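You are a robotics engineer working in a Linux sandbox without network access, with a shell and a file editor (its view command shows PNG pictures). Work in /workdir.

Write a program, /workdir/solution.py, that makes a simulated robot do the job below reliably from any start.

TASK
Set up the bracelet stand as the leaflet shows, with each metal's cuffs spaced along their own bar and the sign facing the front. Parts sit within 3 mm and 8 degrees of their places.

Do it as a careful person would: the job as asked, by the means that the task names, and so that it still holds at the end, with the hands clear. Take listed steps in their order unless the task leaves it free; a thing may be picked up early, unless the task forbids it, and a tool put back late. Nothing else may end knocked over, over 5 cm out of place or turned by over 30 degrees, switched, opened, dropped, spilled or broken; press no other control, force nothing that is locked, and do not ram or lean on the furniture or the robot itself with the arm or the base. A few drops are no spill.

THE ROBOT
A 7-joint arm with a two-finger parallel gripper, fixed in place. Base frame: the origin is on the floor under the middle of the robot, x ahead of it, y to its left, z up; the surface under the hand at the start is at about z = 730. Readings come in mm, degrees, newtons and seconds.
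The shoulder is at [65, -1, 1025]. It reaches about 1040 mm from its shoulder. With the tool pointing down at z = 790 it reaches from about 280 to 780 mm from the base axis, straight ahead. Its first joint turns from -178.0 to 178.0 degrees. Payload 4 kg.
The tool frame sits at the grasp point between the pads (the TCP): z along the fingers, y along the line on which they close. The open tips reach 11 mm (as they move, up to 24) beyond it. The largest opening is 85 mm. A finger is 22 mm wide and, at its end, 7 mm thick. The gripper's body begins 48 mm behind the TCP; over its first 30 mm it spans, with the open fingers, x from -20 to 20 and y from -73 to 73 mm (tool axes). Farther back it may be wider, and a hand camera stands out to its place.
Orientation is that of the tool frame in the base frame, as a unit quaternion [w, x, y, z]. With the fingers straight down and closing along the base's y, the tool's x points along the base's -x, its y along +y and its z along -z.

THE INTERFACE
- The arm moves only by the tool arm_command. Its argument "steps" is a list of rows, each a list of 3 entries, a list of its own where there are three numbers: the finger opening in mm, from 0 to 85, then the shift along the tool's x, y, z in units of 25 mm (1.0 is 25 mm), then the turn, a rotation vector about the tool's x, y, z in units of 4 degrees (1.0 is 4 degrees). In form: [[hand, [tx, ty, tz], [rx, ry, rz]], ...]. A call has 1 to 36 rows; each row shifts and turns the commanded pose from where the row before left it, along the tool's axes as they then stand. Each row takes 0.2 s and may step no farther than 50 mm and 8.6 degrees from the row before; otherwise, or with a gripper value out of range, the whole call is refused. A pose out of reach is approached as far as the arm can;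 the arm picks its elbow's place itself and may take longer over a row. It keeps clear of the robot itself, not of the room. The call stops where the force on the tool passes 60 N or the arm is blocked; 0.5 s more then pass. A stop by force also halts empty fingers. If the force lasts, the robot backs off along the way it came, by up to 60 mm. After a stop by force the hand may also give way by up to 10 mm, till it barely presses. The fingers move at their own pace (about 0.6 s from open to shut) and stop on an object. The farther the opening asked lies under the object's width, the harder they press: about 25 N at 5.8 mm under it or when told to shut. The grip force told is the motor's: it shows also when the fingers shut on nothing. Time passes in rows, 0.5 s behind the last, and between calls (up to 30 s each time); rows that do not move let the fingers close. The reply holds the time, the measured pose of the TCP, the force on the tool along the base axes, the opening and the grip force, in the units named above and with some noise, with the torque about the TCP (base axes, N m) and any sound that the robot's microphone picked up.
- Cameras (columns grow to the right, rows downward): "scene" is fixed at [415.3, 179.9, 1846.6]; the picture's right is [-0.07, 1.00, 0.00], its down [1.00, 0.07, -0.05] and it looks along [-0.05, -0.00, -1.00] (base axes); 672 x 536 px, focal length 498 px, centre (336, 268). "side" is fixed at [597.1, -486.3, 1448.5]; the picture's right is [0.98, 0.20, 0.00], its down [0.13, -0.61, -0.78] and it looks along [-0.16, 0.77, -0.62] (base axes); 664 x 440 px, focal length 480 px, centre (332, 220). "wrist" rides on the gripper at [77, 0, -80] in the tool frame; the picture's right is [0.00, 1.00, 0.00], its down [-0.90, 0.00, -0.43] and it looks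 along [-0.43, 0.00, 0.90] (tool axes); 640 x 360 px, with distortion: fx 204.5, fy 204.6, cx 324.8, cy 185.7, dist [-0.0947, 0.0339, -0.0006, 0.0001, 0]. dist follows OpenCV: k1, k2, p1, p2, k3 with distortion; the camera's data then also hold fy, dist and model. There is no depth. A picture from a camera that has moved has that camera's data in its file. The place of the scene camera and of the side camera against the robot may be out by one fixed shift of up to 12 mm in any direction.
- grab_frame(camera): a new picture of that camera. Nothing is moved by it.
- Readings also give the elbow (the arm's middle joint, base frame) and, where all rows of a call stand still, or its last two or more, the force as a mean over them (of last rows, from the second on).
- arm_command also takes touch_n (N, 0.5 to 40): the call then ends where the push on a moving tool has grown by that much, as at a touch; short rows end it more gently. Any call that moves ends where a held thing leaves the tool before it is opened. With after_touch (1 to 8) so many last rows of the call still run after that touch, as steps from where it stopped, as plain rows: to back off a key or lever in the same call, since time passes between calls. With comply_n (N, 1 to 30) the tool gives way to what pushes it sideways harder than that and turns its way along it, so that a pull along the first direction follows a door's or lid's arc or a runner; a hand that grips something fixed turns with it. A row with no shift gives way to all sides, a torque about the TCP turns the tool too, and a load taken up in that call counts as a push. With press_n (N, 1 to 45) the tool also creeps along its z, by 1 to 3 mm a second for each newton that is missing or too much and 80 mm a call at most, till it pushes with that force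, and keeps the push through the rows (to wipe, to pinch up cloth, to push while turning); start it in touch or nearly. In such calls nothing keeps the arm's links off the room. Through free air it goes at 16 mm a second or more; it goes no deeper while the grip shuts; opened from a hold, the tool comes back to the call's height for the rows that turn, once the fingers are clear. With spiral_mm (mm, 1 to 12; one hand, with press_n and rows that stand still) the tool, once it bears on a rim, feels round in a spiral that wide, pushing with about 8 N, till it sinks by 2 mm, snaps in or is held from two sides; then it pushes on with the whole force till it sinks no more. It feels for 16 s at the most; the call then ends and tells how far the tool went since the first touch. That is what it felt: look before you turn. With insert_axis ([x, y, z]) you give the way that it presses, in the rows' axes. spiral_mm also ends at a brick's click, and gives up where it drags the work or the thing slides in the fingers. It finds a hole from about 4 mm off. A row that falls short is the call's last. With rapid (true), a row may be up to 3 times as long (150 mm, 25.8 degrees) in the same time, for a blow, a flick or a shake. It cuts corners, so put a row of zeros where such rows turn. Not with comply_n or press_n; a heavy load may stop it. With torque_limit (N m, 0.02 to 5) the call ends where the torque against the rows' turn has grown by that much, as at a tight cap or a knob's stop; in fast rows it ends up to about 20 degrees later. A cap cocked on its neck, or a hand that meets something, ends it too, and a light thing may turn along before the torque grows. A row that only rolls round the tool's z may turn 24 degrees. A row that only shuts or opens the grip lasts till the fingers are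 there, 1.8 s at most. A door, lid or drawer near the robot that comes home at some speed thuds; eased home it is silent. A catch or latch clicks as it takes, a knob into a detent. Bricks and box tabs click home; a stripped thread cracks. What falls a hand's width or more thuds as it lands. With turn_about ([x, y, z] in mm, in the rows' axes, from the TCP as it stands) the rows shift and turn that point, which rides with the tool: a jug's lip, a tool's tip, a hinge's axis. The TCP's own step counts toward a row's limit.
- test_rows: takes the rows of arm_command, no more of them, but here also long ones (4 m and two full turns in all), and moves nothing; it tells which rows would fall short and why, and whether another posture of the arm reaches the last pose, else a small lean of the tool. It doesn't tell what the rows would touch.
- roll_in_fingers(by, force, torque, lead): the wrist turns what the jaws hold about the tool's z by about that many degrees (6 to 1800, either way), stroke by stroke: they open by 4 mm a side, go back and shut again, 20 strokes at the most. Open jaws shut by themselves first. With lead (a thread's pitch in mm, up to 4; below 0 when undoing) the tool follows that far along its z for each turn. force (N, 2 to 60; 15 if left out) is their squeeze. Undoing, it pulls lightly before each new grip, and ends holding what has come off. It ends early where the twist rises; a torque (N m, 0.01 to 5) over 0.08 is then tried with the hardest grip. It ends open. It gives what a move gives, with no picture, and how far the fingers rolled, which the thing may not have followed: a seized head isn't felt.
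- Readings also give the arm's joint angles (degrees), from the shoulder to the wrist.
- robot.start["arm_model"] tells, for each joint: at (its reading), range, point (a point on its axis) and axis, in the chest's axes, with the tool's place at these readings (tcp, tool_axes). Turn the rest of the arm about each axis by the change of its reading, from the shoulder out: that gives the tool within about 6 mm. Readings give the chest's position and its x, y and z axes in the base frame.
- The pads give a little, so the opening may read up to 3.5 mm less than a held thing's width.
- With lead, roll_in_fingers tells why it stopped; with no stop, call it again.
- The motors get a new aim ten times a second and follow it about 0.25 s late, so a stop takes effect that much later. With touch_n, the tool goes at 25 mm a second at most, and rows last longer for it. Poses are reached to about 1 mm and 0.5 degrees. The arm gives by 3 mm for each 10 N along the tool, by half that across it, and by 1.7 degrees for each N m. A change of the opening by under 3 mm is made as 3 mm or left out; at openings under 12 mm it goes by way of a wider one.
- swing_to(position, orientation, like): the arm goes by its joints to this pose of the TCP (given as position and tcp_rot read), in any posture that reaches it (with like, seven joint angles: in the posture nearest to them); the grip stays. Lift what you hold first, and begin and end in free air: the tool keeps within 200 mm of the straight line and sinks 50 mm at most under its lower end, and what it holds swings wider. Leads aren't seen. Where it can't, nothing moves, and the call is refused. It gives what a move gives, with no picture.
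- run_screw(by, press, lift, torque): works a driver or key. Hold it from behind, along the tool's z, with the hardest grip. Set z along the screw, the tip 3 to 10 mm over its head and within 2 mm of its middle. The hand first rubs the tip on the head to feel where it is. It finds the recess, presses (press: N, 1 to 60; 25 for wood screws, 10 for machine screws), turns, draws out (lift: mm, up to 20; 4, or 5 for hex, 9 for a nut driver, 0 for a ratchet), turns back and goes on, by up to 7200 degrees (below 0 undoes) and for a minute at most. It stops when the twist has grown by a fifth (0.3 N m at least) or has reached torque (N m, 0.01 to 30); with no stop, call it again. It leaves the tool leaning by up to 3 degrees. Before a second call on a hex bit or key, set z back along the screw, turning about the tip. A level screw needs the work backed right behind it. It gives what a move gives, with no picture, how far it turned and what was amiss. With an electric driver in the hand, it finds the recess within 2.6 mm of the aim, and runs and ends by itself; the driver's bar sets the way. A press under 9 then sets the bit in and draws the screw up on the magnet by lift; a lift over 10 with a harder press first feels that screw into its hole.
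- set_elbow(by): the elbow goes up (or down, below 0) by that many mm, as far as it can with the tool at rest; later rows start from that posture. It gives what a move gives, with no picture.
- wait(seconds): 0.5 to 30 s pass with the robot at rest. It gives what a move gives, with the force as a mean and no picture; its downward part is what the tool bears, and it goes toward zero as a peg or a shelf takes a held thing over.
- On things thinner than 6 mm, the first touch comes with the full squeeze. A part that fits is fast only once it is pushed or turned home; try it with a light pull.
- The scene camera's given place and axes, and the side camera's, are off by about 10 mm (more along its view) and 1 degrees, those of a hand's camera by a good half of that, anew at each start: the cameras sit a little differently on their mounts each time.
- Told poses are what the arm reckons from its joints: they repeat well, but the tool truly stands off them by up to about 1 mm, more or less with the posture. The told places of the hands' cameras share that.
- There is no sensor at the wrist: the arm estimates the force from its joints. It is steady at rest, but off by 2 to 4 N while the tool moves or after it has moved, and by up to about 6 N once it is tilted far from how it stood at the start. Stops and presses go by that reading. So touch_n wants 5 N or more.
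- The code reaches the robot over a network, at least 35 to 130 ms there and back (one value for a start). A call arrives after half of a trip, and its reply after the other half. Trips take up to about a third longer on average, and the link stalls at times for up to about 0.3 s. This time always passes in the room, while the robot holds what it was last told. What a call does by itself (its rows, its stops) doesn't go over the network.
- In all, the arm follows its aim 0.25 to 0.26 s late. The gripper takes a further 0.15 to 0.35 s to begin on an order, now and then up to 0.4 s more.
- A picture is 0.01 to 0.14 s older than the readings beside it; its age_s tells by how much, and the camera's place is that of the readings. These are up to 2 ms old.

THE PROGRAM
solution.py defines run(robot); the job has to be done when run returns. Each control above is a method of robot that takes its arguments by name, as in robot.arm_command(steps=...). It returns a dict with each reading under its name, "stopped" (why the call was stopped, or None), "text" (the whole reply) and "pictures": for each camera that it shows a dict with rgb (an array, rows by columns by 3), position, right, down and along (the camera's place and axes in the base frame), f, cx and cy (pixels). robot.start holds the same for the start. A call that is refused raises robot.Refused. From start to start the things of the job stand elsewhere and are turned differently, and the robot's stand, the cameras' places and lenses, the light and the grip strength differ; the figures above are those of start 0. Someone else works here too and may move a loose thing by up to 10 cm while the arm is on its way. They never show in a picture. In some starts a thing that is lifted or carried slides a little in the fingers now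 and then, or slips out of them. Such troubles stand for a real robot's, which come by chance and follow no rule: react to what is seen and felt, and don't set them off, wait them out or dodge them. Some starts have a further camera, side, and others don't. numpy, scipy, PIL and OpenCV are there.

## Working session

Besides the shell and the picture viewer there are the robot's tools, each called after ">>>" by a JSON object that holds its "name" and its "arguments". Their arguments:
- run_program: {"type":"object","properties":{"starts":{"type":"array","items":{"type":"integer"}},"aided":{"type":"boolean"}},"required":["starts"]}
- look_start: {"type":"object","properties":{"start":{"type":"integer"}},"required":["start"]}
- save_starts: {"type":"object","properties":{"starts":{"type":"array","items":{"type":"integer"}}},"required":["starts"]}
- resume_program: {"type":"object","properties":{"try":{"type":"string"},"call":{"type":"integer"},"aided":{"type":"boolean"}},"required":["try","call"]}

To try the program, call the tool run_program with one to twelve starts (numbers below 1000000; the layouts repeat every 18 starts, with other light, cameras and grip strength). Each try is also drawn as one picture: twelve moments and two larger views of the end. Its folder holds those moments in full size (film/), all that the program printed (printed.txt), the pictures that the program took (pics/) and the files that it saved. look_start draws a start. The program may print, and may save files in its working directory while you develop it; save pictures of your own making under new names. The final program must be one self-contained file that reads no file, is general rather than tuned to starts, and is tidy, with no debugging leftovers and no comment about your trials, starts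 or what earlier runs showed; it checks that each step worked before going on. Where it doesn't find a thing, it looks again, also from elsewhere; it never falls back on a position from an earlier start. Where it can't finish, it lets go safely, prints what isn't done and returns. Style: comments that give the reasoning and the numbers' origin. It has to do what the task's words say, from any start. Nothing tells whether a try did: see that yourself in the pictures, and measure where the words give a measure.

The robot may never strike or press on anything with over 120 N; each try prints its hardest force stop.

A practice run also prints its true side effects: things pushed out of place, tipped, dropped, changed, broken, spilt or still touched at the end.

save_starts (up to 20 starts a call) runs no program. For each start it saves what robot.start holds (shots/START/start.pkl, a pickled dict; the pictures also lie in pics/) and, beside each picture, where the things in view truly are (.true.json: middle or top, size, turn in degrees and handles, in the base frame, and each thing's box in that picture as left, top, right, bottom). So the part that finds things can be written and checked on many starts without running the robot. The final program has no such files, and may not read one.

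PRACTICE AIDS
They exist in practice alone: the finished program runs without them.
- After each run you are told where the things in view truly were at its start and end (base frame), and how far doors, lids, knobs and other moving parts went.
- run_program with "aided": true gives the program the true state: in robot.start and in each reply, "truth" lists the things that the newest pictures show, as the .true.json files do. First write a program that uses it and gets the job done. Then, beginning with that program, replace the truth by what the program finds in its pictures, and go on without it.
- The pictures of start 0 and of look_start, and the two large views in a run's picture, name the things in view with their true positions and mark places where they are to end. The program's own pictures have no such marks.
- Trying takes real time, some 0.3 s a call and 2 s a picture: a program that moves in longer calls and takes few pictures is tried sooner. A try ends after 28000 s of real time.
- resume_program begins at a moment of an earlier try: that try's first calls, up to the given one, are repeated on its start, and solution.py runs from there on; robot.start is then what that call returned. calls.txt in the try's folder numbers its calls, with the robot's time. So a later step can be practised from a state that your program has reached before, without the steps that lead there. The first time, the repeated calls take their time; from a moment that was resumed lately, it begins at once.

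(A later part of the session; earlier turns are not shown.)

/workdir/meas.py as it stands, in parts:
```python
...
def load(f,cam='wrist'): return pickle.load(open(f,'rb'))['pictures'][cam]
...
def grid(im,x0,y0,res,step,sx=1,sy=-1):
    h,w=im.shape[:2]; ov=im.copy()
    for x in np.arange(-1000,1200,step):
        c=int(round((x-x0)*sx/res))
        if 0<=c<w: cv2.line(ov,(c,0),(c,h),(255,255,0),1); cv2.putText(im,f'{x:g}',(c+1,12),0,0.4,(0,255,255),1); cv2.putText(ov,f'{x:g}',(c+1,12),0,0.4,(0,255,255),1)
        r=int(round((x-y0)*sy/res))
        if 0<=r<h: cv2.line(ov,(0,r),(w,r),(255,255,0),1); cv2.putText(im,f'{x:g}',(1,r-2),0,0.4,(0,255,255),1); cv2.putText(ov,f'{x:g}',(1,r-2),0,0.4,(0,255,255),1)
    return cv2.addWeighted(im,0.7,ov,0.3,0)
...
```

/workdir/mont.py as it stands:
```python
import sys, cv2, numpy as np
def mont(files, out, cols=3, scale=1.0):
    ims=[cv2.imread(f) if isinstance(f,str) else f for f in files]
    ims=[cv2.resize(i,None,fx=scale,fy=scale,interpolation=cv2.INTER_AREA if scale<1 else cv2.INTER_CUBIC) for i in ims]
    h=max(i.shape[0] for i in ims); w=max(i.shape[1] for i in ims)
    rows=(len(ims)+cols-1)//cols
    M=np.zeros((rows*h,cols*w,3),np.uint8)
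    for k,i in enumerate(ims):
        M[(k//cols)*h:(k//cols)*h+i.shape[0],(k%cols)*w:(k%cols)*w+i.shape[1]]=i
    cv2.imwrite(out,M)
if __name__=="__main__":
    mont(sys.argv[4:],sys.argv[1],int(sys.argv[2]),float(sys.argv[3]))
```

```bash
cd /workdir && cat lib0.py exp4.py meas.py m2.py m4.py m5.py; ls runs/*; ls v
```

```text
import numpy as np, pickle, cv2, json
from scipy.spatial.transform import Rotation as Rot

def qmat(q): return Rot.from_quat([q[1],q[2],q[3],q[0]]).as_matrix()
def matq(R):
    q=Rot.from_matrix(R).as_quat(); return [float(q[3]),float(q[0]),float(q[1]),float(q[2])]
class Arm:
    def __init__(s,robot):
        s.r=robot; s.last=robot.start; s.p=np.array(robot.start['position'],float); s.R=qmat(robot.start['tcp_rot']); s.g=85.; s.log=[]
    def rows(s,p,R,g,step=40,ang=7):
        rv=Rot.from_matrix(s.R.T@R).as_rotvec()
        n=int(max(1,np.ceil(np.linalg.norm(p-s.p)/step),np.ceil(np.degrees(np.linalg.norm(rv))/ang)))
        out=[];Rc=s.R.copy()
        for i in range(n):
            d=Rc.T@((p-s.p)/n)
            out.append([float(g),(d/25).tolist(),(np.degrees(rv)/n/4).tolist()])
            Rc=Rc@Rot.from_rotvec(rv/n).as_matrix()
        return out
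    def go(s,p,R=None,g=None,step=40,**k):
        p=np.array(p,float); R=s.R if R is None else R; g=s.g if g is None else g
        rows=s.rows(p,R,g,step)
        for i in range(0,len(rows),36):
            s.last=s.r.arm_command(steps=rows[i:i+36],**k)
            if s.last['stopped']: break
        s.g=g
        pm=np.array(s.last['position']); Rm=qmat(s.last['tcp_rot'])
        print('go',np.round(p,1),'err',np.round(pm-p,2),np.round(np.degrees(Rot.from_matrix(Rm@R.T).as_rotvec()),2),s.last['stopped'],s.last['ft_force'],s.last['gripper_width'],s.last['joint angles'],list(s.last.get('pictures',{})),s.last['clock'])
        s.p,s.R=pm,Rm
        return s.last
    def snap(s,name,cam='wrist'):
        r=s.r.grab_frame(camera=cam)
        pickle.dump(r,open(name+'.pkl','wb'))
        cv2.imwrite(name+'.png',r['pictures'][cam]['rgb'][...,::-1])
        return r
def tool(yaw,tilt=0):
    # camera side (tool x) points along yaw; tilt>0 swings the fingers towards the camera side
    a=np.radians(yaw); x=np.array([np.cos(a),np.sin(a),0]); z=np.array([0,0,-1.]); 
    R=np.column_stack([x,np.cross(z,x),z])
    return R@Rot.from_euler('y',tilt,degrees=True).as_matrix()
class Kin:
    def __init__(s,start):
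        m=start['arm_model']; C=np.array(start['chest axes']).T; o=np.array(start['chest position'])
        s.at=np.array(m['at']); s.lim=np.array(m['range']); s.pt=np.array(m['point'])@C.T+o
        s.ax=np.array(m['axis'])@C.T; s.ax/=np.linalg.norm(s.ax,axis=1)[:,None]
        s.p0=C@m['tcp']+o; s.R0=C@np.array(m['tool_axes']).T
    def fk(s,q):
        R=np.eye(3); t=np.zeros(3); P=[];Ax=[]
        for a,p,d in zip(s.ax,s.pt,np.radians(q-s.at)):
            P.append(R@p+t); Ax.append(R@a)
            r=cv2.Rodrigues(a*d)[0]; t=t+R@(p-r@p); R=R@r
        return R@s.p0+t,R@s.R0,np.array(P),np.array(Ax)
    def ik(s,p,R,j3=0.):
        w=p-R[:,2]*310-s.pt[0]; az=np.degrees(np.arctan2(w[1],w[0]))
        yaw=np.degrees(np.arctan2(R[1,1],R[0,1]))+90
        q=np.array([az,30,j3,90,0,60,(yaw-az+180)%360-180.]); free=[0,1,3,4,5,6]
        for _ in range(40):
            pc,Rc,P,Ax=s.fk(q)
            e=np.r_[p-pc,300*cv2.Rodrigues(R@Rc.T)[0].ravel()]
            if np.linalg.norm(e)<0.05: break
            J=np.vstack([np.cross(Ax,pc-P).T,300*Ax.T])[:,free]
            d=np.degrees(np.linalg.solve(J.T@J+50*np.eye(6),J.T@e)); q[free]+=d*min(1,25/np.abs(d).max())
        else: return None
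        q[6]=(q[6]+180)%360-180
        return q
import time
def run(robot):
    A=Arm(robot); K=Kin(robot.start)
    def W(u,v,z): return np.array([421+v,-43-u,757+z])
    def swing(p,R):
        q=K.ik(p,R)
        r=robot.swing_to(position=p.tolist(),orientation=matq(R),like=q.tolist())
        A.p,A.R=np.array(r['position']),qmat(r['tcp_rot'])
    R=tool(0)
    swing(W(0,0,250),R); A.go(W(0,0,100))
    def raw(rows,**k):
        t=time.time(); r=robot.arm_command(steps=rows,**k); p=np.array(r['position']); Rm=qmat(r['tcp_rot'])
        print('raw',len(rows),np.round(rows[0][1],3),np.round(rows[0][2],3),k,'moved',np.round(A.R.T@(p-A.p),2),np.round(np.degrees(Rot.from_matrix(A.R.T@Rm).as_rotvec()),2),r['ft_force'],r['moment'],r['stopped'],r['gripper_width'],r['gripper_force'],r['clock'],round(time.time()-t,2))
        A.p,A.R=p,Rm; return r
    Z=[0,0,0]
    for i in range(3): raw([[85,Z,Z]])
    for ax in range(3):
        for d in (0.3,0.3,-0.3,-0.3,1,-1):
            e=[0,0,0]; e[ax]=d/25; raw([[85,e,Z]])
    for ax in (0,2):
        for d in (0.2,0.2,-0.2,-0.2):
            e=[0,0,0]; e[ax]=d/4; raw([[85,Z,e]])
    for i in range(4): A.go(W(50,20,60),R)
    r=raw([[0,Z,Z]]); print(r['text'])
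    A.go(W(50,20,35),R,g=0)
    r=raw([[0,[0,0,1/25],Z]]*20,touch_n=5); print(r['text'])
    raw([[0,Z,Z]]*3)
    A.go(W(50,20,35),R,g=0)
    r=raw([[0,[0,0,5/25],Z]]*4,touch_n=6); print(r['text'])
    raw([[0,Z,Z]]*3)
    A.go(W(0,0,200),R,g=24,step=25)
    A.go(W(-329,82,200),R,step=25);A.go(W(-329,82,200),R);A.go(W(-329,82,135),R); A.go(W(-329,82,135),R); A.snap('a')
    A.go(W(-329,82,91.5),R,step=10); A.go(W(-329,82,91.5),R)
    r=raw([[0,Z,Z]]); A.g=0; A.snap('b')
    A.go(W(-329,82,140),R,step=10); A.snap('c')
    A.go(W(100,12,140),R,step=25); A.go(W(100,12,115),R,step=10); A.go(W(100,12,115),R);A.go(W(100,12,115),R); A.snap('d')
    r=raw([[0,[0,0,1/25],Z]]*25,touch_n=6); print(r['text'])
    r=raw([[0,Z,Z]]*4,press_n=10,spiral_mm=3); print(r['text']); A.snap('e')
    r=raw([[24,Z,Z]]); A.g=24
    A.go(W(100,12,200),R,step=15)
import numpy as np, cv2, pickle, glob
from scipy.spatial.transform import Rotation as Rot
from scipy.optimize import least_squares
from scipy.ndimage import map_coordinates
from mont import mont
def load(f,cam='wrist'): return pickle.load(open(f,'rb'))['pictures'][cam]
class V:
    def __init__(s,p,o=(481,179),yaw=-90):
        s.p=p; s.rgb=p['rgb']; a=np.radians(yaw); M=np.array([[np.cos(a),-np.sin(a),0],[np.sin(a),np.cos(a),0],[0,0,1]])
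        s.R0=M.T@Rot.from_matrix(np.column_stack([p['right'],p['down'],p['along']])).as_matrix(); s.c0=M.T@(p['position']-np.r_[o,0])
        s.set(np.zeros(6)); s.f=cv2.GaussianBlur(s.rgb.astype(np.float32),(0,0),0.7)
    def set(s,h,e=np.zeros(3)): s.c=s.c0+s.R0@h[:3]+e; s.R=s.R0@Rot.from_rotvec(np.radians(h[3:6])).as_matrix()
    def proj(s,P):
        X=(P-s.c)@s.R; z=np.maximum(X[...,2],1e-3); x=X[...,0]/z; y=X[...,1]/z; p=s.p
        k1,k2,p1,p2,k3=p.get('dist',np.zeros(5)); r=x*x+y*y; d=1+r*(k1+r*(k2+r*k3))
        return np.stack([p['f']*(x*d+2*p1*x*y+p2*(r+2*x*x))+p['cx'],p.get('fy',p['f'])*(y*d+p1*(r+2*y*y)+2*p2*x*y)+p['cy']],-1)
    def ortho(s,o,a,b,na,nb,res):
        A,B=np.meshgrid(np.arange(0,na,res),np.arange(0,nb,res))
        P=np.array(o,float)+A[...,None]*np.array(a)+B[...,None]*np.array(b)
        q=np.clip(s.proj(P),-100,2000).astype(np.float32)
        return cv2.remap(s.rgb,q[...,0],q[...,1],cv2.INTER_CUBIC)[...,::-1].copy()
def grid(im,x0,y0,res,step,sx=1,sy=-1):
    h,w=im.shape[:2]; ov=im.copy()
    for x in np.arange(-1000,1200,step):
        c=int(round((x-x0)*sx/res))
        if 0<=c<w: cv2.line(ov,(c,0),(c,h),(255,255,0),1); cv2.putText(im,f'{x:g}',(c+1,12),0,0.4,(0,255,255),1); cv2.putText(ov,f'{x:g}',(c+1,12),0,0.4,(0,255,255),1)
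        r=int(round((x-y0)*sy/res))
        if 0<=r<h: cv2.line(ov,(0,r),(w,r),(255,255,0),1); cv2.putText(im,f'{x:g}',(1,r-2),0,0.4,(0,255,255),1); cv2.putText(ov,f'{x:g}',(1,r-2),0,0.4,(0,255,255),1)
    return cv2.addWeighted(im,0.7,ov,0.3,0)
def finger_mask(v):
    m=np.zeros(v.rgb.shape[:2],np.uint8)
    cv2.fillPoly(m,[np.array([(0,360),(60,320),(150,290),(205,225),(255,225),(255,275),(225,360)]),np.array([(640,360),(590,320),(490,290),(435,225),(385,225),(385,275),(415,360)])],1)
    return m
def blocked(c,P,boxes):
    out=np.zeros(len(P),bool); d=c-P
    for lo,hi in boxes:
        with np.errstate(all='ignore'):
            t0=(np.array(lo)-P)/d; t1=(np.array(hi)-P)/d
        tn=np.minimum(t0,t1).max(1); tf=np.maximum(t0,t1).min(1)
        out|=(tn<tf)&(tf>0.01)&(tn<1)&(tn>0.004)
    return out
def samples(segs,counts=None,sp=4):
    # segs: (A,B,pol) ; pol=+1: brighter on left of A->B seen from camera ; 0 any
    if counts is None: counts=[max(2,int(np.linalg.norm(np.subtract(s[1],s[0]))/sp)) for s in segs]
    P=[];T=[];I=[]
    for i,(s,n) in enumerate(zip(segs,counts)):
        a,b=np.array(s[0],float),np.array(s[1],float); L=np.linalg.norm(b-a); m=min(0.3,2/L)
        t=np.linspace(m,1-m,n)[:,None]; P.append(a+t*(b-a)); T.append(np.tile((b-a)/L,(n,1))); I+=[i]*n
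    return np.vstack(P),np.vstack(T),np.array(I),counts
def search(v,P,T,pol,rng,thr=6):
    q=v.proj(P); t=v.proj(P+0.2*T)-q; t/=np.linalg.norm(t,axis=1)[:,None]+1e-9; n=np.c_[t[:,1],-t[:,0]]
    X=(P-v.c)@v.R
    ok=(X[:,2]>20)&(q[:,0]>6)&(q[:,0]<634)&(q[:,1]>6)&(q[:,1]<354)&(np.hypot(X[:,0],X[:,1])<1.75*X[:,2])
    qi=np.clip(q,0,[639,359]).astype(int); ok&=finger_mask(v)[qi[:,1],qi[:,0]]==0
    s=np.arange(-rng-0.5,rng+0.51,0.25)
    pr=0
    for k in (-1,0,1):
        g=np.clip(q[:,None]+k*t[:,None]+s[None,:,None]*n[:,None],-9,999).astype(np.float32)
        pr=pr+np.stack([map_coordinates(v.f[...,c],[g[...,1],g[...,0]],order=1,mode='nearest') for c in range(3)],-1)/3
    G=pr[:,4:]-pr[:,:-4]; s=s[2:-2]
    m=np.linalg.norm(G,axis=2); m=np.where(pol[:,None]*G[...,0]>=0,m,0)
    k=(m*np.exp(-0.5*(s/rng)**2)).argmax(1); r=np.arange(len(P))
    for _ in range(3):
        k=np.clip(k,1,len(s)-2); k=k+(m[r,k+1]>m[r,k])*1-((m[r,k-1]>m[r,k])&(m[r,k+1]<=m[r,k]))*1
    ok&=(k>1)&(k<len(s)-2)&(m[r,np.clip(k,0,len(s)-1)]>thr); k=np.clip(k,2,len(s)-3)
    a,b,c=m[r,k-2],m[r,k],m[r,k+2]; off=s[k]+0.5*np.clip(0.5*(a-c)/np.minimum(a-2*b+c,-1e-6),-1,1)
    return ok,q+off[:,None]*n,n
def fit(views,model,par,free,h,fit_h=True,rngs=(8,5,3,2,2),boxes=(),E=None,fit_e=False,sp=4):
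    par=dict(par); E=np.zeros((len(views),3)) if E is None else E.copy()
    for it,rng in enumerate(rngs):
        segs=model(par); P,T,I,cnt=samples(segs,sp=sp); pol=np.array([s[2] for s in segs])[I]; obs=[]
        for v,e in zip(views,E):
            v.set(h,e); ok,q,n=search(v,P,T,pol,rng); ok&=~blocked(v.c,P,boxes)
            for i,s in enumerate(segs):
                if len(s)>3 and not s[3](v.c): ok[I==i]=False
            obs.append((ok,q[ok],n[ok]))
        def res(x):
            p=dict(par); p.update(zip(free,x)); hh=x[len(free):len(free)+6] if fit_h else h
            ee=x[-3*len(views):].reshape(-1,3) if fit_e else E
            P=samples(model(p),cnt)[0]; out=[]
            for v,e,(ok,q,n) in zip(views,ee,obs):
                v.set(hh,e); out.append(((v.proj(P[ok])-q)*n).sum(1))
            out.append((x[:len(free)]-np.array([par[k] for k in free]))*0.02)
            if fit_e: out.append(ee.ravel()*0.6)
            return np.concatenate(out)
        x0=np.r_[[par[k] for k in free],h if fit_h else [],E.ravel() if fit_e else []]
        r=least_squares(res,x0,loss='soft_l1' if rng>3 else 'cauchy',f_scale=0.4,max_nfev=12,diff_step=None)
        par.update(zip(free,r.x)); 
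        if fit_h: h=r.x[len(free):len(free)+6]
        if fit_e: E=r.x[-3*len(views):].reshape(-1,3)
        print(rng,len(r.fun),np.median(np.abs(r.fun)).round(3),np.round(h,2))
    for v,e in zip(views,E): v.set(h,e)
    print({k:round(float(par[k]),2) for k in free})
    return par,h,E
def draw(v,segs,sc=2):
    im=cv2.resize(v.rgb[...,::-1],None,fx=sc,fy=sc,interpolation=cv2.INTER_CUBIC)
    P=samples(segs,sp=2)[0]; q=v.proj(P); X=(P-v.c)@v.R
    for (x,y),z in zip(((q+0.5)*sc-0.5),X[:,2]):
        if z>5 and 0<=x<im.shape[1]-1 and 0<=y<im.shape[0]-1: im[int(round(y)),int(round(x))]=(255,0,255)
    return im
def rect(u0,u1,v0,v1,z,pol):
    c=[(u0,v0,z),(u1,v0,z),(u1,v1,z),(u0,v1,z)]
    return [(c[i],c[(i+1)%4],pol) for i in range(4)]
from meas import *
d='runs/005_start7/'
par,h,E=pickle.load(open('cal7.pkl','rb'))
views=[V(load(d+f'c{k:02d}.pkl')) for k in range(33)]+[V(load(f'runs/003_start7/o{k}.pkl')) for k in range(5)]
for v,e in zip(views,E):
    v.c0=v.c0-np.array([222,-60,757]); v.set(h,e)
if __name__=='__main__':
    out=[grid(views[k].ortho((-324.5,-30,140),(0,1,0),(0,0,-1),200,170,0.2),-30,140,0.2,10) for k in (19,20)]
    out+=[grid(views[k].ortho((389.5,-20,70),(0,1,0),(0,0,-1),100,100,0.15),-20,70,0.15,10) for k in (4,)]
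    out+=[grid(views[k].ortho((-135,172,60),(0,1,0),(0,0,-1),100,100,0.15),172,60,0.15,10) for k in (30,)]
    mont(out,'v/a.png',2,1)
from meas import *
import json
def frame(i):
    T={}
    for c in ['scene','side','wrist']:
        for t in json.load(open(f'shots/{i}/pics/000_{c}.true.json'))['things']: T[(t['name'],tuple(t['centre']))]=t
    T=list(T.values())
    o=np.mean([t['centre'] for t in T if t['name']=='velvet bar'],0); yaw=[t['yaw'] for t in T if t['name']=='stepped side'][0]
    a=np.radians(yaw); M=np.array([[np.cos(a),-np.sin(a)],[np.sin(a),np.cos(a)]])
    return o[:2]+M@[222,-60],yaw,T,M
if __name__=='__main__':
  out=[];out2=[];out3=[]
  for i in range(18):
    o,yaw,T,M=frame(i); s=pickle.load(open(f'shots/{i}/start.pkl','rb'))['pictures']
    p=[t for t in T if t['name']=='ring post'][0]
    print(i,o.round(),yaw,'post',(M.T@(p['centre'][:2]-o)).round(),p['centre'][2],p['yaw']-yaw,[t['yaw']-yaw for t in T if t['name']=='shop sign'])
    v=V(s['side'],o,yaw); v.c0[2]-=757; v.set(np.zeros(6))
    out.append(v.ortho((-170,272+0.49*210,-15+0.87*210),(1,0,0),(0,-0.49,-0.87),450,240,1.1))
    out3.append(v.ortho((-330,-105,45),(1,0,0),(0,0,-1),190,80,0.6))
    v=V(s['scene'],o,yaw); v.c0[2]-=757; v.set(np.zeros(6))
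    im=v.ortho((-450,300,-18),(1,0,0),(0,-1,0),1050,520,1.6); cv2.putText(im,str(i),(5,20),0,0.7,(0,0,255),2); out2.append(im)
  a=len(out)
  mont(out,'v/a1.png',5,1); mont(out3,'v/a2.png',6,1); mont(['v/a1.png'],'v/a.png',1,1)
  A,B=cv2.imread('v/a1.png'),cv2.imread('v/a2.png'); B=cv2.resize(B,(A.shape[1],B.shape[0])); cv2.imwrite('v/a.png',np.vstack([A,B]))
  mont(out2,'v/b.png',3,1)
from m2 import *
def circ(c,r,pol,n=16,ax=2,a0=0,a1=360):
    t=np.radians(np.linspace(a0,a1,n+1)); r=r/ (1-(np.radians((a1-a0)/n)/2)**2/2*0.85)
    P=np.c_[r*np.cos(t),r*np.sin(t),0*t] if ax==2 else np.c_[0*t,r*np.sin(t),r*np.cos(t)]
    return [(P[i]+c,P[i+1]+c,pol) for i in range(n)]
def F(ids,model,par,rngs=(6,4,2,1.5),**k):
    p,_,_=fit([views[i] for i in ids],model,par,list(par),h,False,rngs,E=E[list(ids)],**k); return p
import io,contextlib
def Q(name,*a,**k):
    with contextlib.redirect_stdout(io.StringIO()): p=F(*a,**k)
    print(name,{k:round(float(x),2) for k,x in p.items()}); return p
S=[]
def racks(p):
    s=[]
    for v in (-70,30,130):
        v=v+p['v']
        for u in (p['a'],p['b']): s+=rect(u-p['t']/2,u+p['t']/2,v-p['w']/2,v+p['w']/2,p['z'],1)
        s+=[x for x in rect(p['a']+5,p['b']-5,v-p['r']/2,v+p['r']/2,p['zr'],1)[::2]]
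    return s
S+=racks(Q('racks',(0,1,2,3,4,5,37,36,32),racks,dict(a=251,b=419,t=8,w=20,z=48,r=7,zr=44,v=0)))
def cuffs(p):
    s=[]
    for v in (-70,30,130):
        for u in (287,335,383):
            for d in (-1,1): s+=circ(np.array([u+p['u']+d*p['w']/2,v+p['v'],p['z']]),p['r'],0,10,0,-80,80)
    return s
S+=cuffs(Q('cuffs',(0,1,2,3,4,5,33),cuffs,dict(u=0,v=0,w=13,z=17,r=29),rngs=(3,2,1.5)))
def ends(p):
    s=[]
    for u in (-277,-222,-167):
        for a,b in ((60-p['l'],60-p['m']),(60+p['m'],60+p['l'])): s+=rect(u+p['u']-p['w']/2,u+p['u']+p['w']/2,a+p['v'],b+p['v'],p['z'],1)
    return s
S+=ends(Q('bar ends',(18,21,22,23,24,25,26,27,28,36,37),ends,dict(u=0,v=0,l=112,m=94,w=12,z=0)))
def sock(p): return rect(p['u']-p['a']/2,p['u']+p['a']/2,p['v']-p['a']/2,p['v']+p['a']/2,p['z'],1)+rect(p['u']-p['b']/2,p['u']+p['b']/2,p['v']-p['b']/2,p['v']+p['b']/2,p['z'],-1)
S+=sock(Q('socket',(6,7,8,9,14,15,31,34,35,36),sock,dict(u=35,v=157,a=26,b=16,z=-6)))
def discs(p): return sum([circ(np.array([u,p['v'],p['z']]),p['r'],1,8) for u in (p['a'],p['b'])],[])
S+=discs(Q('discs',(6,5,8,9,14,15,31,32,34,35),discs,dict(a=110,b=175,v=155,z=-14,r=7.5)))
def ring(p): c=np.array([p['u'],p['v'],p['z']]); return circ(c,p['R'],1,10)+circ(c,p['r'],-1,10)
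S+=ring(Q('ring',(5,6,9,32,34,33,2),ring,dict(u=205,v=133,z=-10,R=11,r=9.5),rngs=(6,4,2,1.5)))
S+=ring(Q('ring',(0,2,3,4,33),ring,dict(u=420,v=58,z=-10,R=11,r=9.5),rngs=(8,6,4,2,1.5)))
def sg(p): return rect(p['u']-p['l']/2,p['u']+p['l']/2,p['v']-p['w']/2,p['v']+p['w']/2,p['z'],1)
S+=sg(Q('sign',(18,21,24,25,26,27,36,37),sg,dict(u=-237,v=-102,l=140,w=6,z=24)))
S+=sg(Q('sign holder',(18,21,24,25,26,27,36,37),sg,dict(u=-237,v=-102,l=153,w=18,z=-7)))
def tops(p):
    s=[]
    for u in (-377,-329):
        for k in range(3):
            for a,b in (((-23,-31,-31)[k],-p['n']),(p['n'],(31,31,23)[k])): s+=rect(u+p['u']-p['w']/2,u+p['u']+p['w']/2,8+62*k+a+p['v'],8+62*k+b+p['v'],p['z']+30*k,1)
    return s
S+=tops(Q('side',(25,26,27,37),tops,dict(u=0,v=0,w=9,n=9.5,z=65.5),rngs=(3,2,1.5)))
mont([draw(views[k],S,1.5) for k in (2,4,21,25,31,32)],'v/a.png',2,1)
runs/002_start7:
pics

runs/003_start7:
calls.txt
film
film.png
l0.pkl
l0.png
l1.pkl
l1.png
l2.pkl
l2.png
l3.pkl
l3.png
l4.pkl
l4.png
l5.pkl
l5.png
l6.pkl
l6.png
l7.pkl
l7.png
l8.pkl
l8.png
l9.pkl
l9.png
o0.pkl
o0.png
o1.pkl
o1.png
o2.pkl
o2.png
o3.pkl
o3.png
o4.pkl
o4.png
pics
printed.txt
solution.py

runs/004_start7:
c00.pkl
c00.png
c01.pkl
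c01.png
c02.pkl
c02.png
c03.pkl
c03.png
c04.pkl
c04.png
c05.pkl
c05.png
c06.pkl
c06.png
c07.pkl
c07.png
c08.pkl
c08.png
c09.pkl
c09.png
c10.pkl
c10.png
c11.pkl
c11.png
c12.pkl
c12.png
c13.pkl
c13.png
c14.pkl
c14.png
c15.pkl
c15.png
c16.pkl
c16.png
c17.pkl
c17.png
c18.pkl
c18.png
c19.pkl
c19.png
c20.pkl
c20.png
c21.pkl
c21.png
c22.pkl
c22.png
c23.pkl
c23.png
c24.pkl
c24.png
c25.pkl
c25.png
c26.pkl
c26.png
c27.pkl
c27.png
c28.pkl
c28.png
c29.pkl
c29.png
c30.pkl
c30.png
c31.pkl
c31.png
c32.pkl
c32.png
calls.txt
film
film.png
pics
printed.txt
side0.pkl
side0.png
solution.py

runs/005_start7:
c00.pkl
c00.png
c01.pkl
c01.png
c02.pkl
c02.png
c03.pkl
c03.png
c04.pkl
c04.png
c05.pkl
c05.png
c06.pkl
c06.png
c07.pkl
c07.png
c08.pkl
c08.png
c09.pkl
c09.png
c10.pkl
c10.png
c11.pkl
c11.png
c12.pkl
c12.png
c13.pkl
c13.png
c14.pkl
c14.png
c15.pkl
c15.png
c16.pkl
c16.png
c17.pkl
c17.png
c18.pkl
c18.png
c19.pkl
c19.png
c20.pkl
c20.png
c21.pkl
c21.png
c22.pkl
c22.png
c23.pkl
c23.png
c24.pkl
c24.png
c25.pkl
c25.png
c26.pkl
c26.png
c27.pkl
c27.png
c28.pkl
c28.png
c29.pkl
c29.png
c30.pkl
c30.png
c31.pkl
c31.png
c32.pkl
c32.png
calls.txt
film
film.png
pics
printed.txt
side0.pkl
side0.png
solution.py

runs/006_start0:
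calls.txt
film
film.png
g0.pkl
g1.pkl
g2.pkl
g3.pkl
g4.pkl
g5.pkl
g6.pkl
pics
printed.txt
solution.py
w0.pkl
w1.pkl
w2.pkl
w3.pkl
w4.pkl
w5.pkl
w6.pkl

runs/007_start7:
a.pkl
a.png
b.pkl
b.png
c.pkl
c.png
calls.txt
d.pkl
d.png
e.pkl
e.png
film
film.png
pics
printed.txt
solution.py
a.png
a1.png
a2.png
b.png
```

View /workdir/start0/pics/000_side.png

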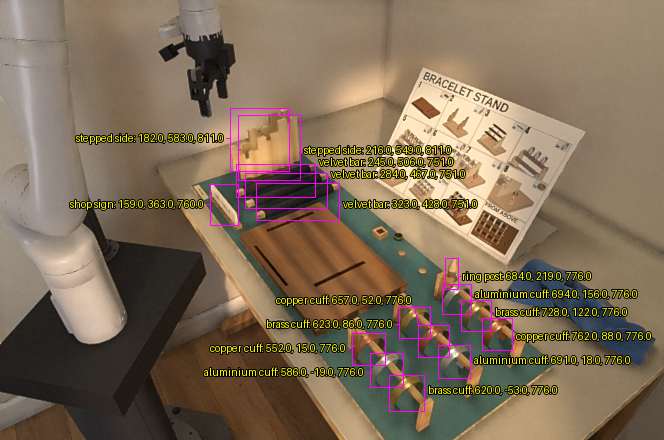

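View /workdir/start0/pics/000_scene.png

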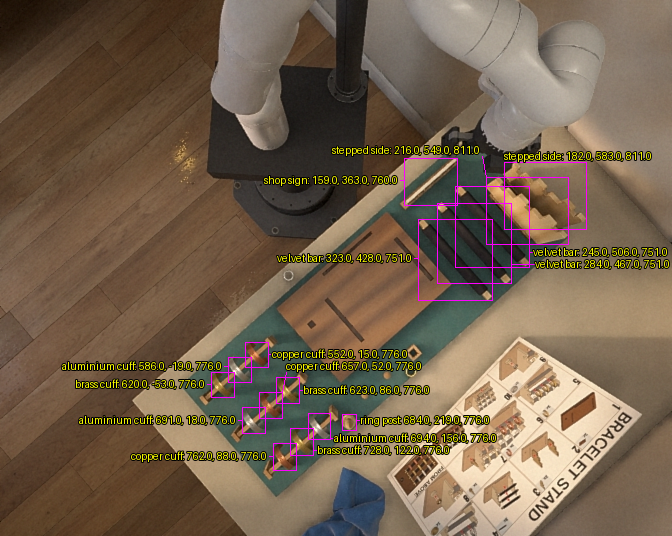

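```bash
cd /workdir && python3 mont.py v/a.png 3 1 runs/003_start7/l{0,1,2,3,4,5,6,7,8,9}.png; cat start0/pics/000_side.true.json 2>/dev/null | head -80; ls start0/pics shots/0/pics
```

```text
shots/0/pics:
000_scene.json
000_scene.png
000_scene.true.json
000_side.json
000_side.png
000_side.true.json
000_wrist.json
000_wrist.png
000_wrist.true.json

start0/pics:
000_scene.json
000_scene.png
000_side.json
000_side.png
000_wrist.json
000_wrist.png
```

View /workdir/v/a.png

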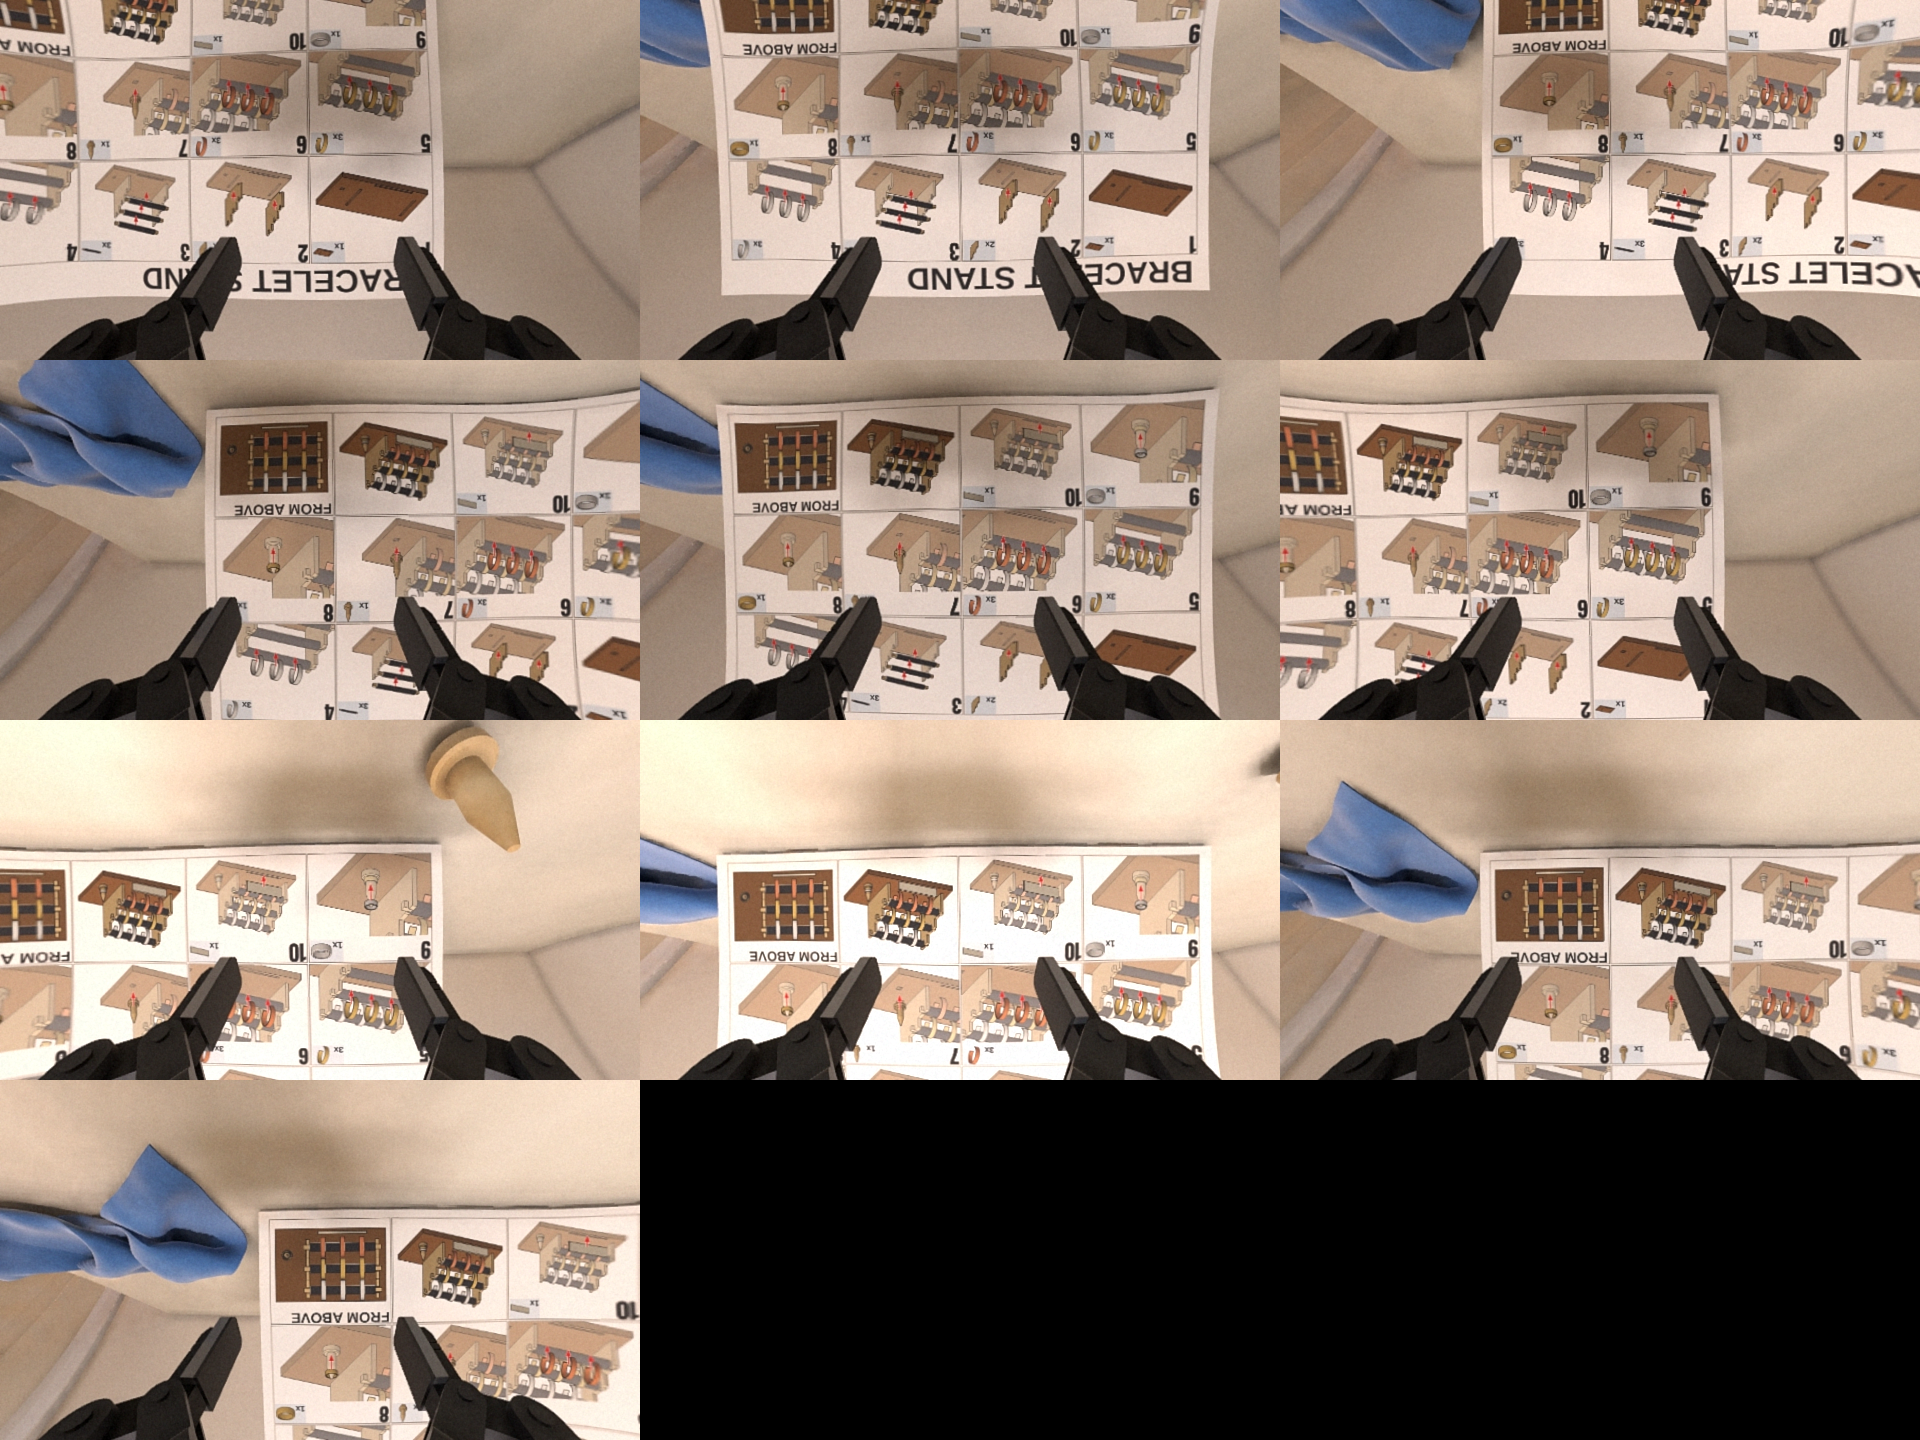

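```bash
cd /workdir && cat > m6.py <<'E'
from meas import *
outs=[]
acc=0
for k,c in ((9,[(275,143),(386,148),(386,224),(275,222)]),(8,[(215,147),(328,147),(329,221),(214,221)]),(3,[(220,64),(327,62),(328,130),(220,135)]),(7,[(94,150),(193,149),(192,221),(94,221)])):
    p=load(f'runs/003_start7/l{k}.pkl')
    K=np.array([[p['f'],0,p['cx']],[0,p['fy'],p['cy']],[0,0,1]]); 
    und=cv2.undistortPoints(np.array(c,np.float32)[:,None],K,np.array(p['dist']))[:,0]
    # board corners: upside down
    dst=np.array([(195,-115),(-125,-115),(-125,95),(195,95)],np.float32)
    H=cv2.getPerspectiveTransform(dst,und.astype(np.float32))
    U,Vv=np.meshgrid(np.arange(-145,215,0.4),np.arange(115,-135,-0.4))
    q=cv2.perspectiveTransform(np.dstack([U,Vv]).astype(np.float32),H)
    P=np.dstack([q,np.ones(q.shape[:2])]).reshape(-1,3)
    px=cv2.projectPoints(P,np.zeros(3),np.zeros(3),K,np.array(p['dist']))[0].reshape(q.shape).astype(np.float32)
    im=cv2.remap(p['rgb'],px[...,0],px[...,1],cv2.INTER_CUBIC)[...,::-1].copy()
    outs.append(grid(im,-145,115,0.4,25))
    g=im.astype(float).mean(2)
    for v in (-62,0,62):
        r=int((115-v)/0.4); pr=g[r-12:r+12].mean(0); u=U[0]
        cs=[]
        for u0 in (-100,-55,0,55,100):
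            m=np.abs(u-u0)<(16 if abs(u0)<90 else 10); w=np.maximum(pr[m]-(pr[m].min()+pr[m].max())/2,0); cs.append((w*u[m]).sum()/w.sum())
        print(k,v,np.round(cs,1))
mont(outs,'v/a.png',2,1)
E
python3 m6.py
```

```text
9 -62 [-99.9 -51.7   3.5  59.6 103.5]
9 0 [-99.8 -52.5   3.9  58.6 104.3]
9 62 [-98.8 -53.4   3.7  58.9 103.7]
8 -62 [-92.7 -43.6  10.9  63.3 106.1]
8 0 [-94.6 -44.   10.5  63.5 103.9]
8 62 [-93.3 -44.1   9.2  62.5 104.3]
3 -62 [-100.9  -53.4    4.3   59.1  104.2]
3 0 [-100.8  -52.7    4.7   59.7  104.5]
3 62 [-100.6  -52.4    5.2   60.9  105.3]
7 -62 [-101.7  -54.4    2.7   58.7  104.5]
7 0 [-103.3  -56.3    1.1   57.1  103.4]
7 62 [-104.5  -57.8   -0.7   55.5  102.4]
```

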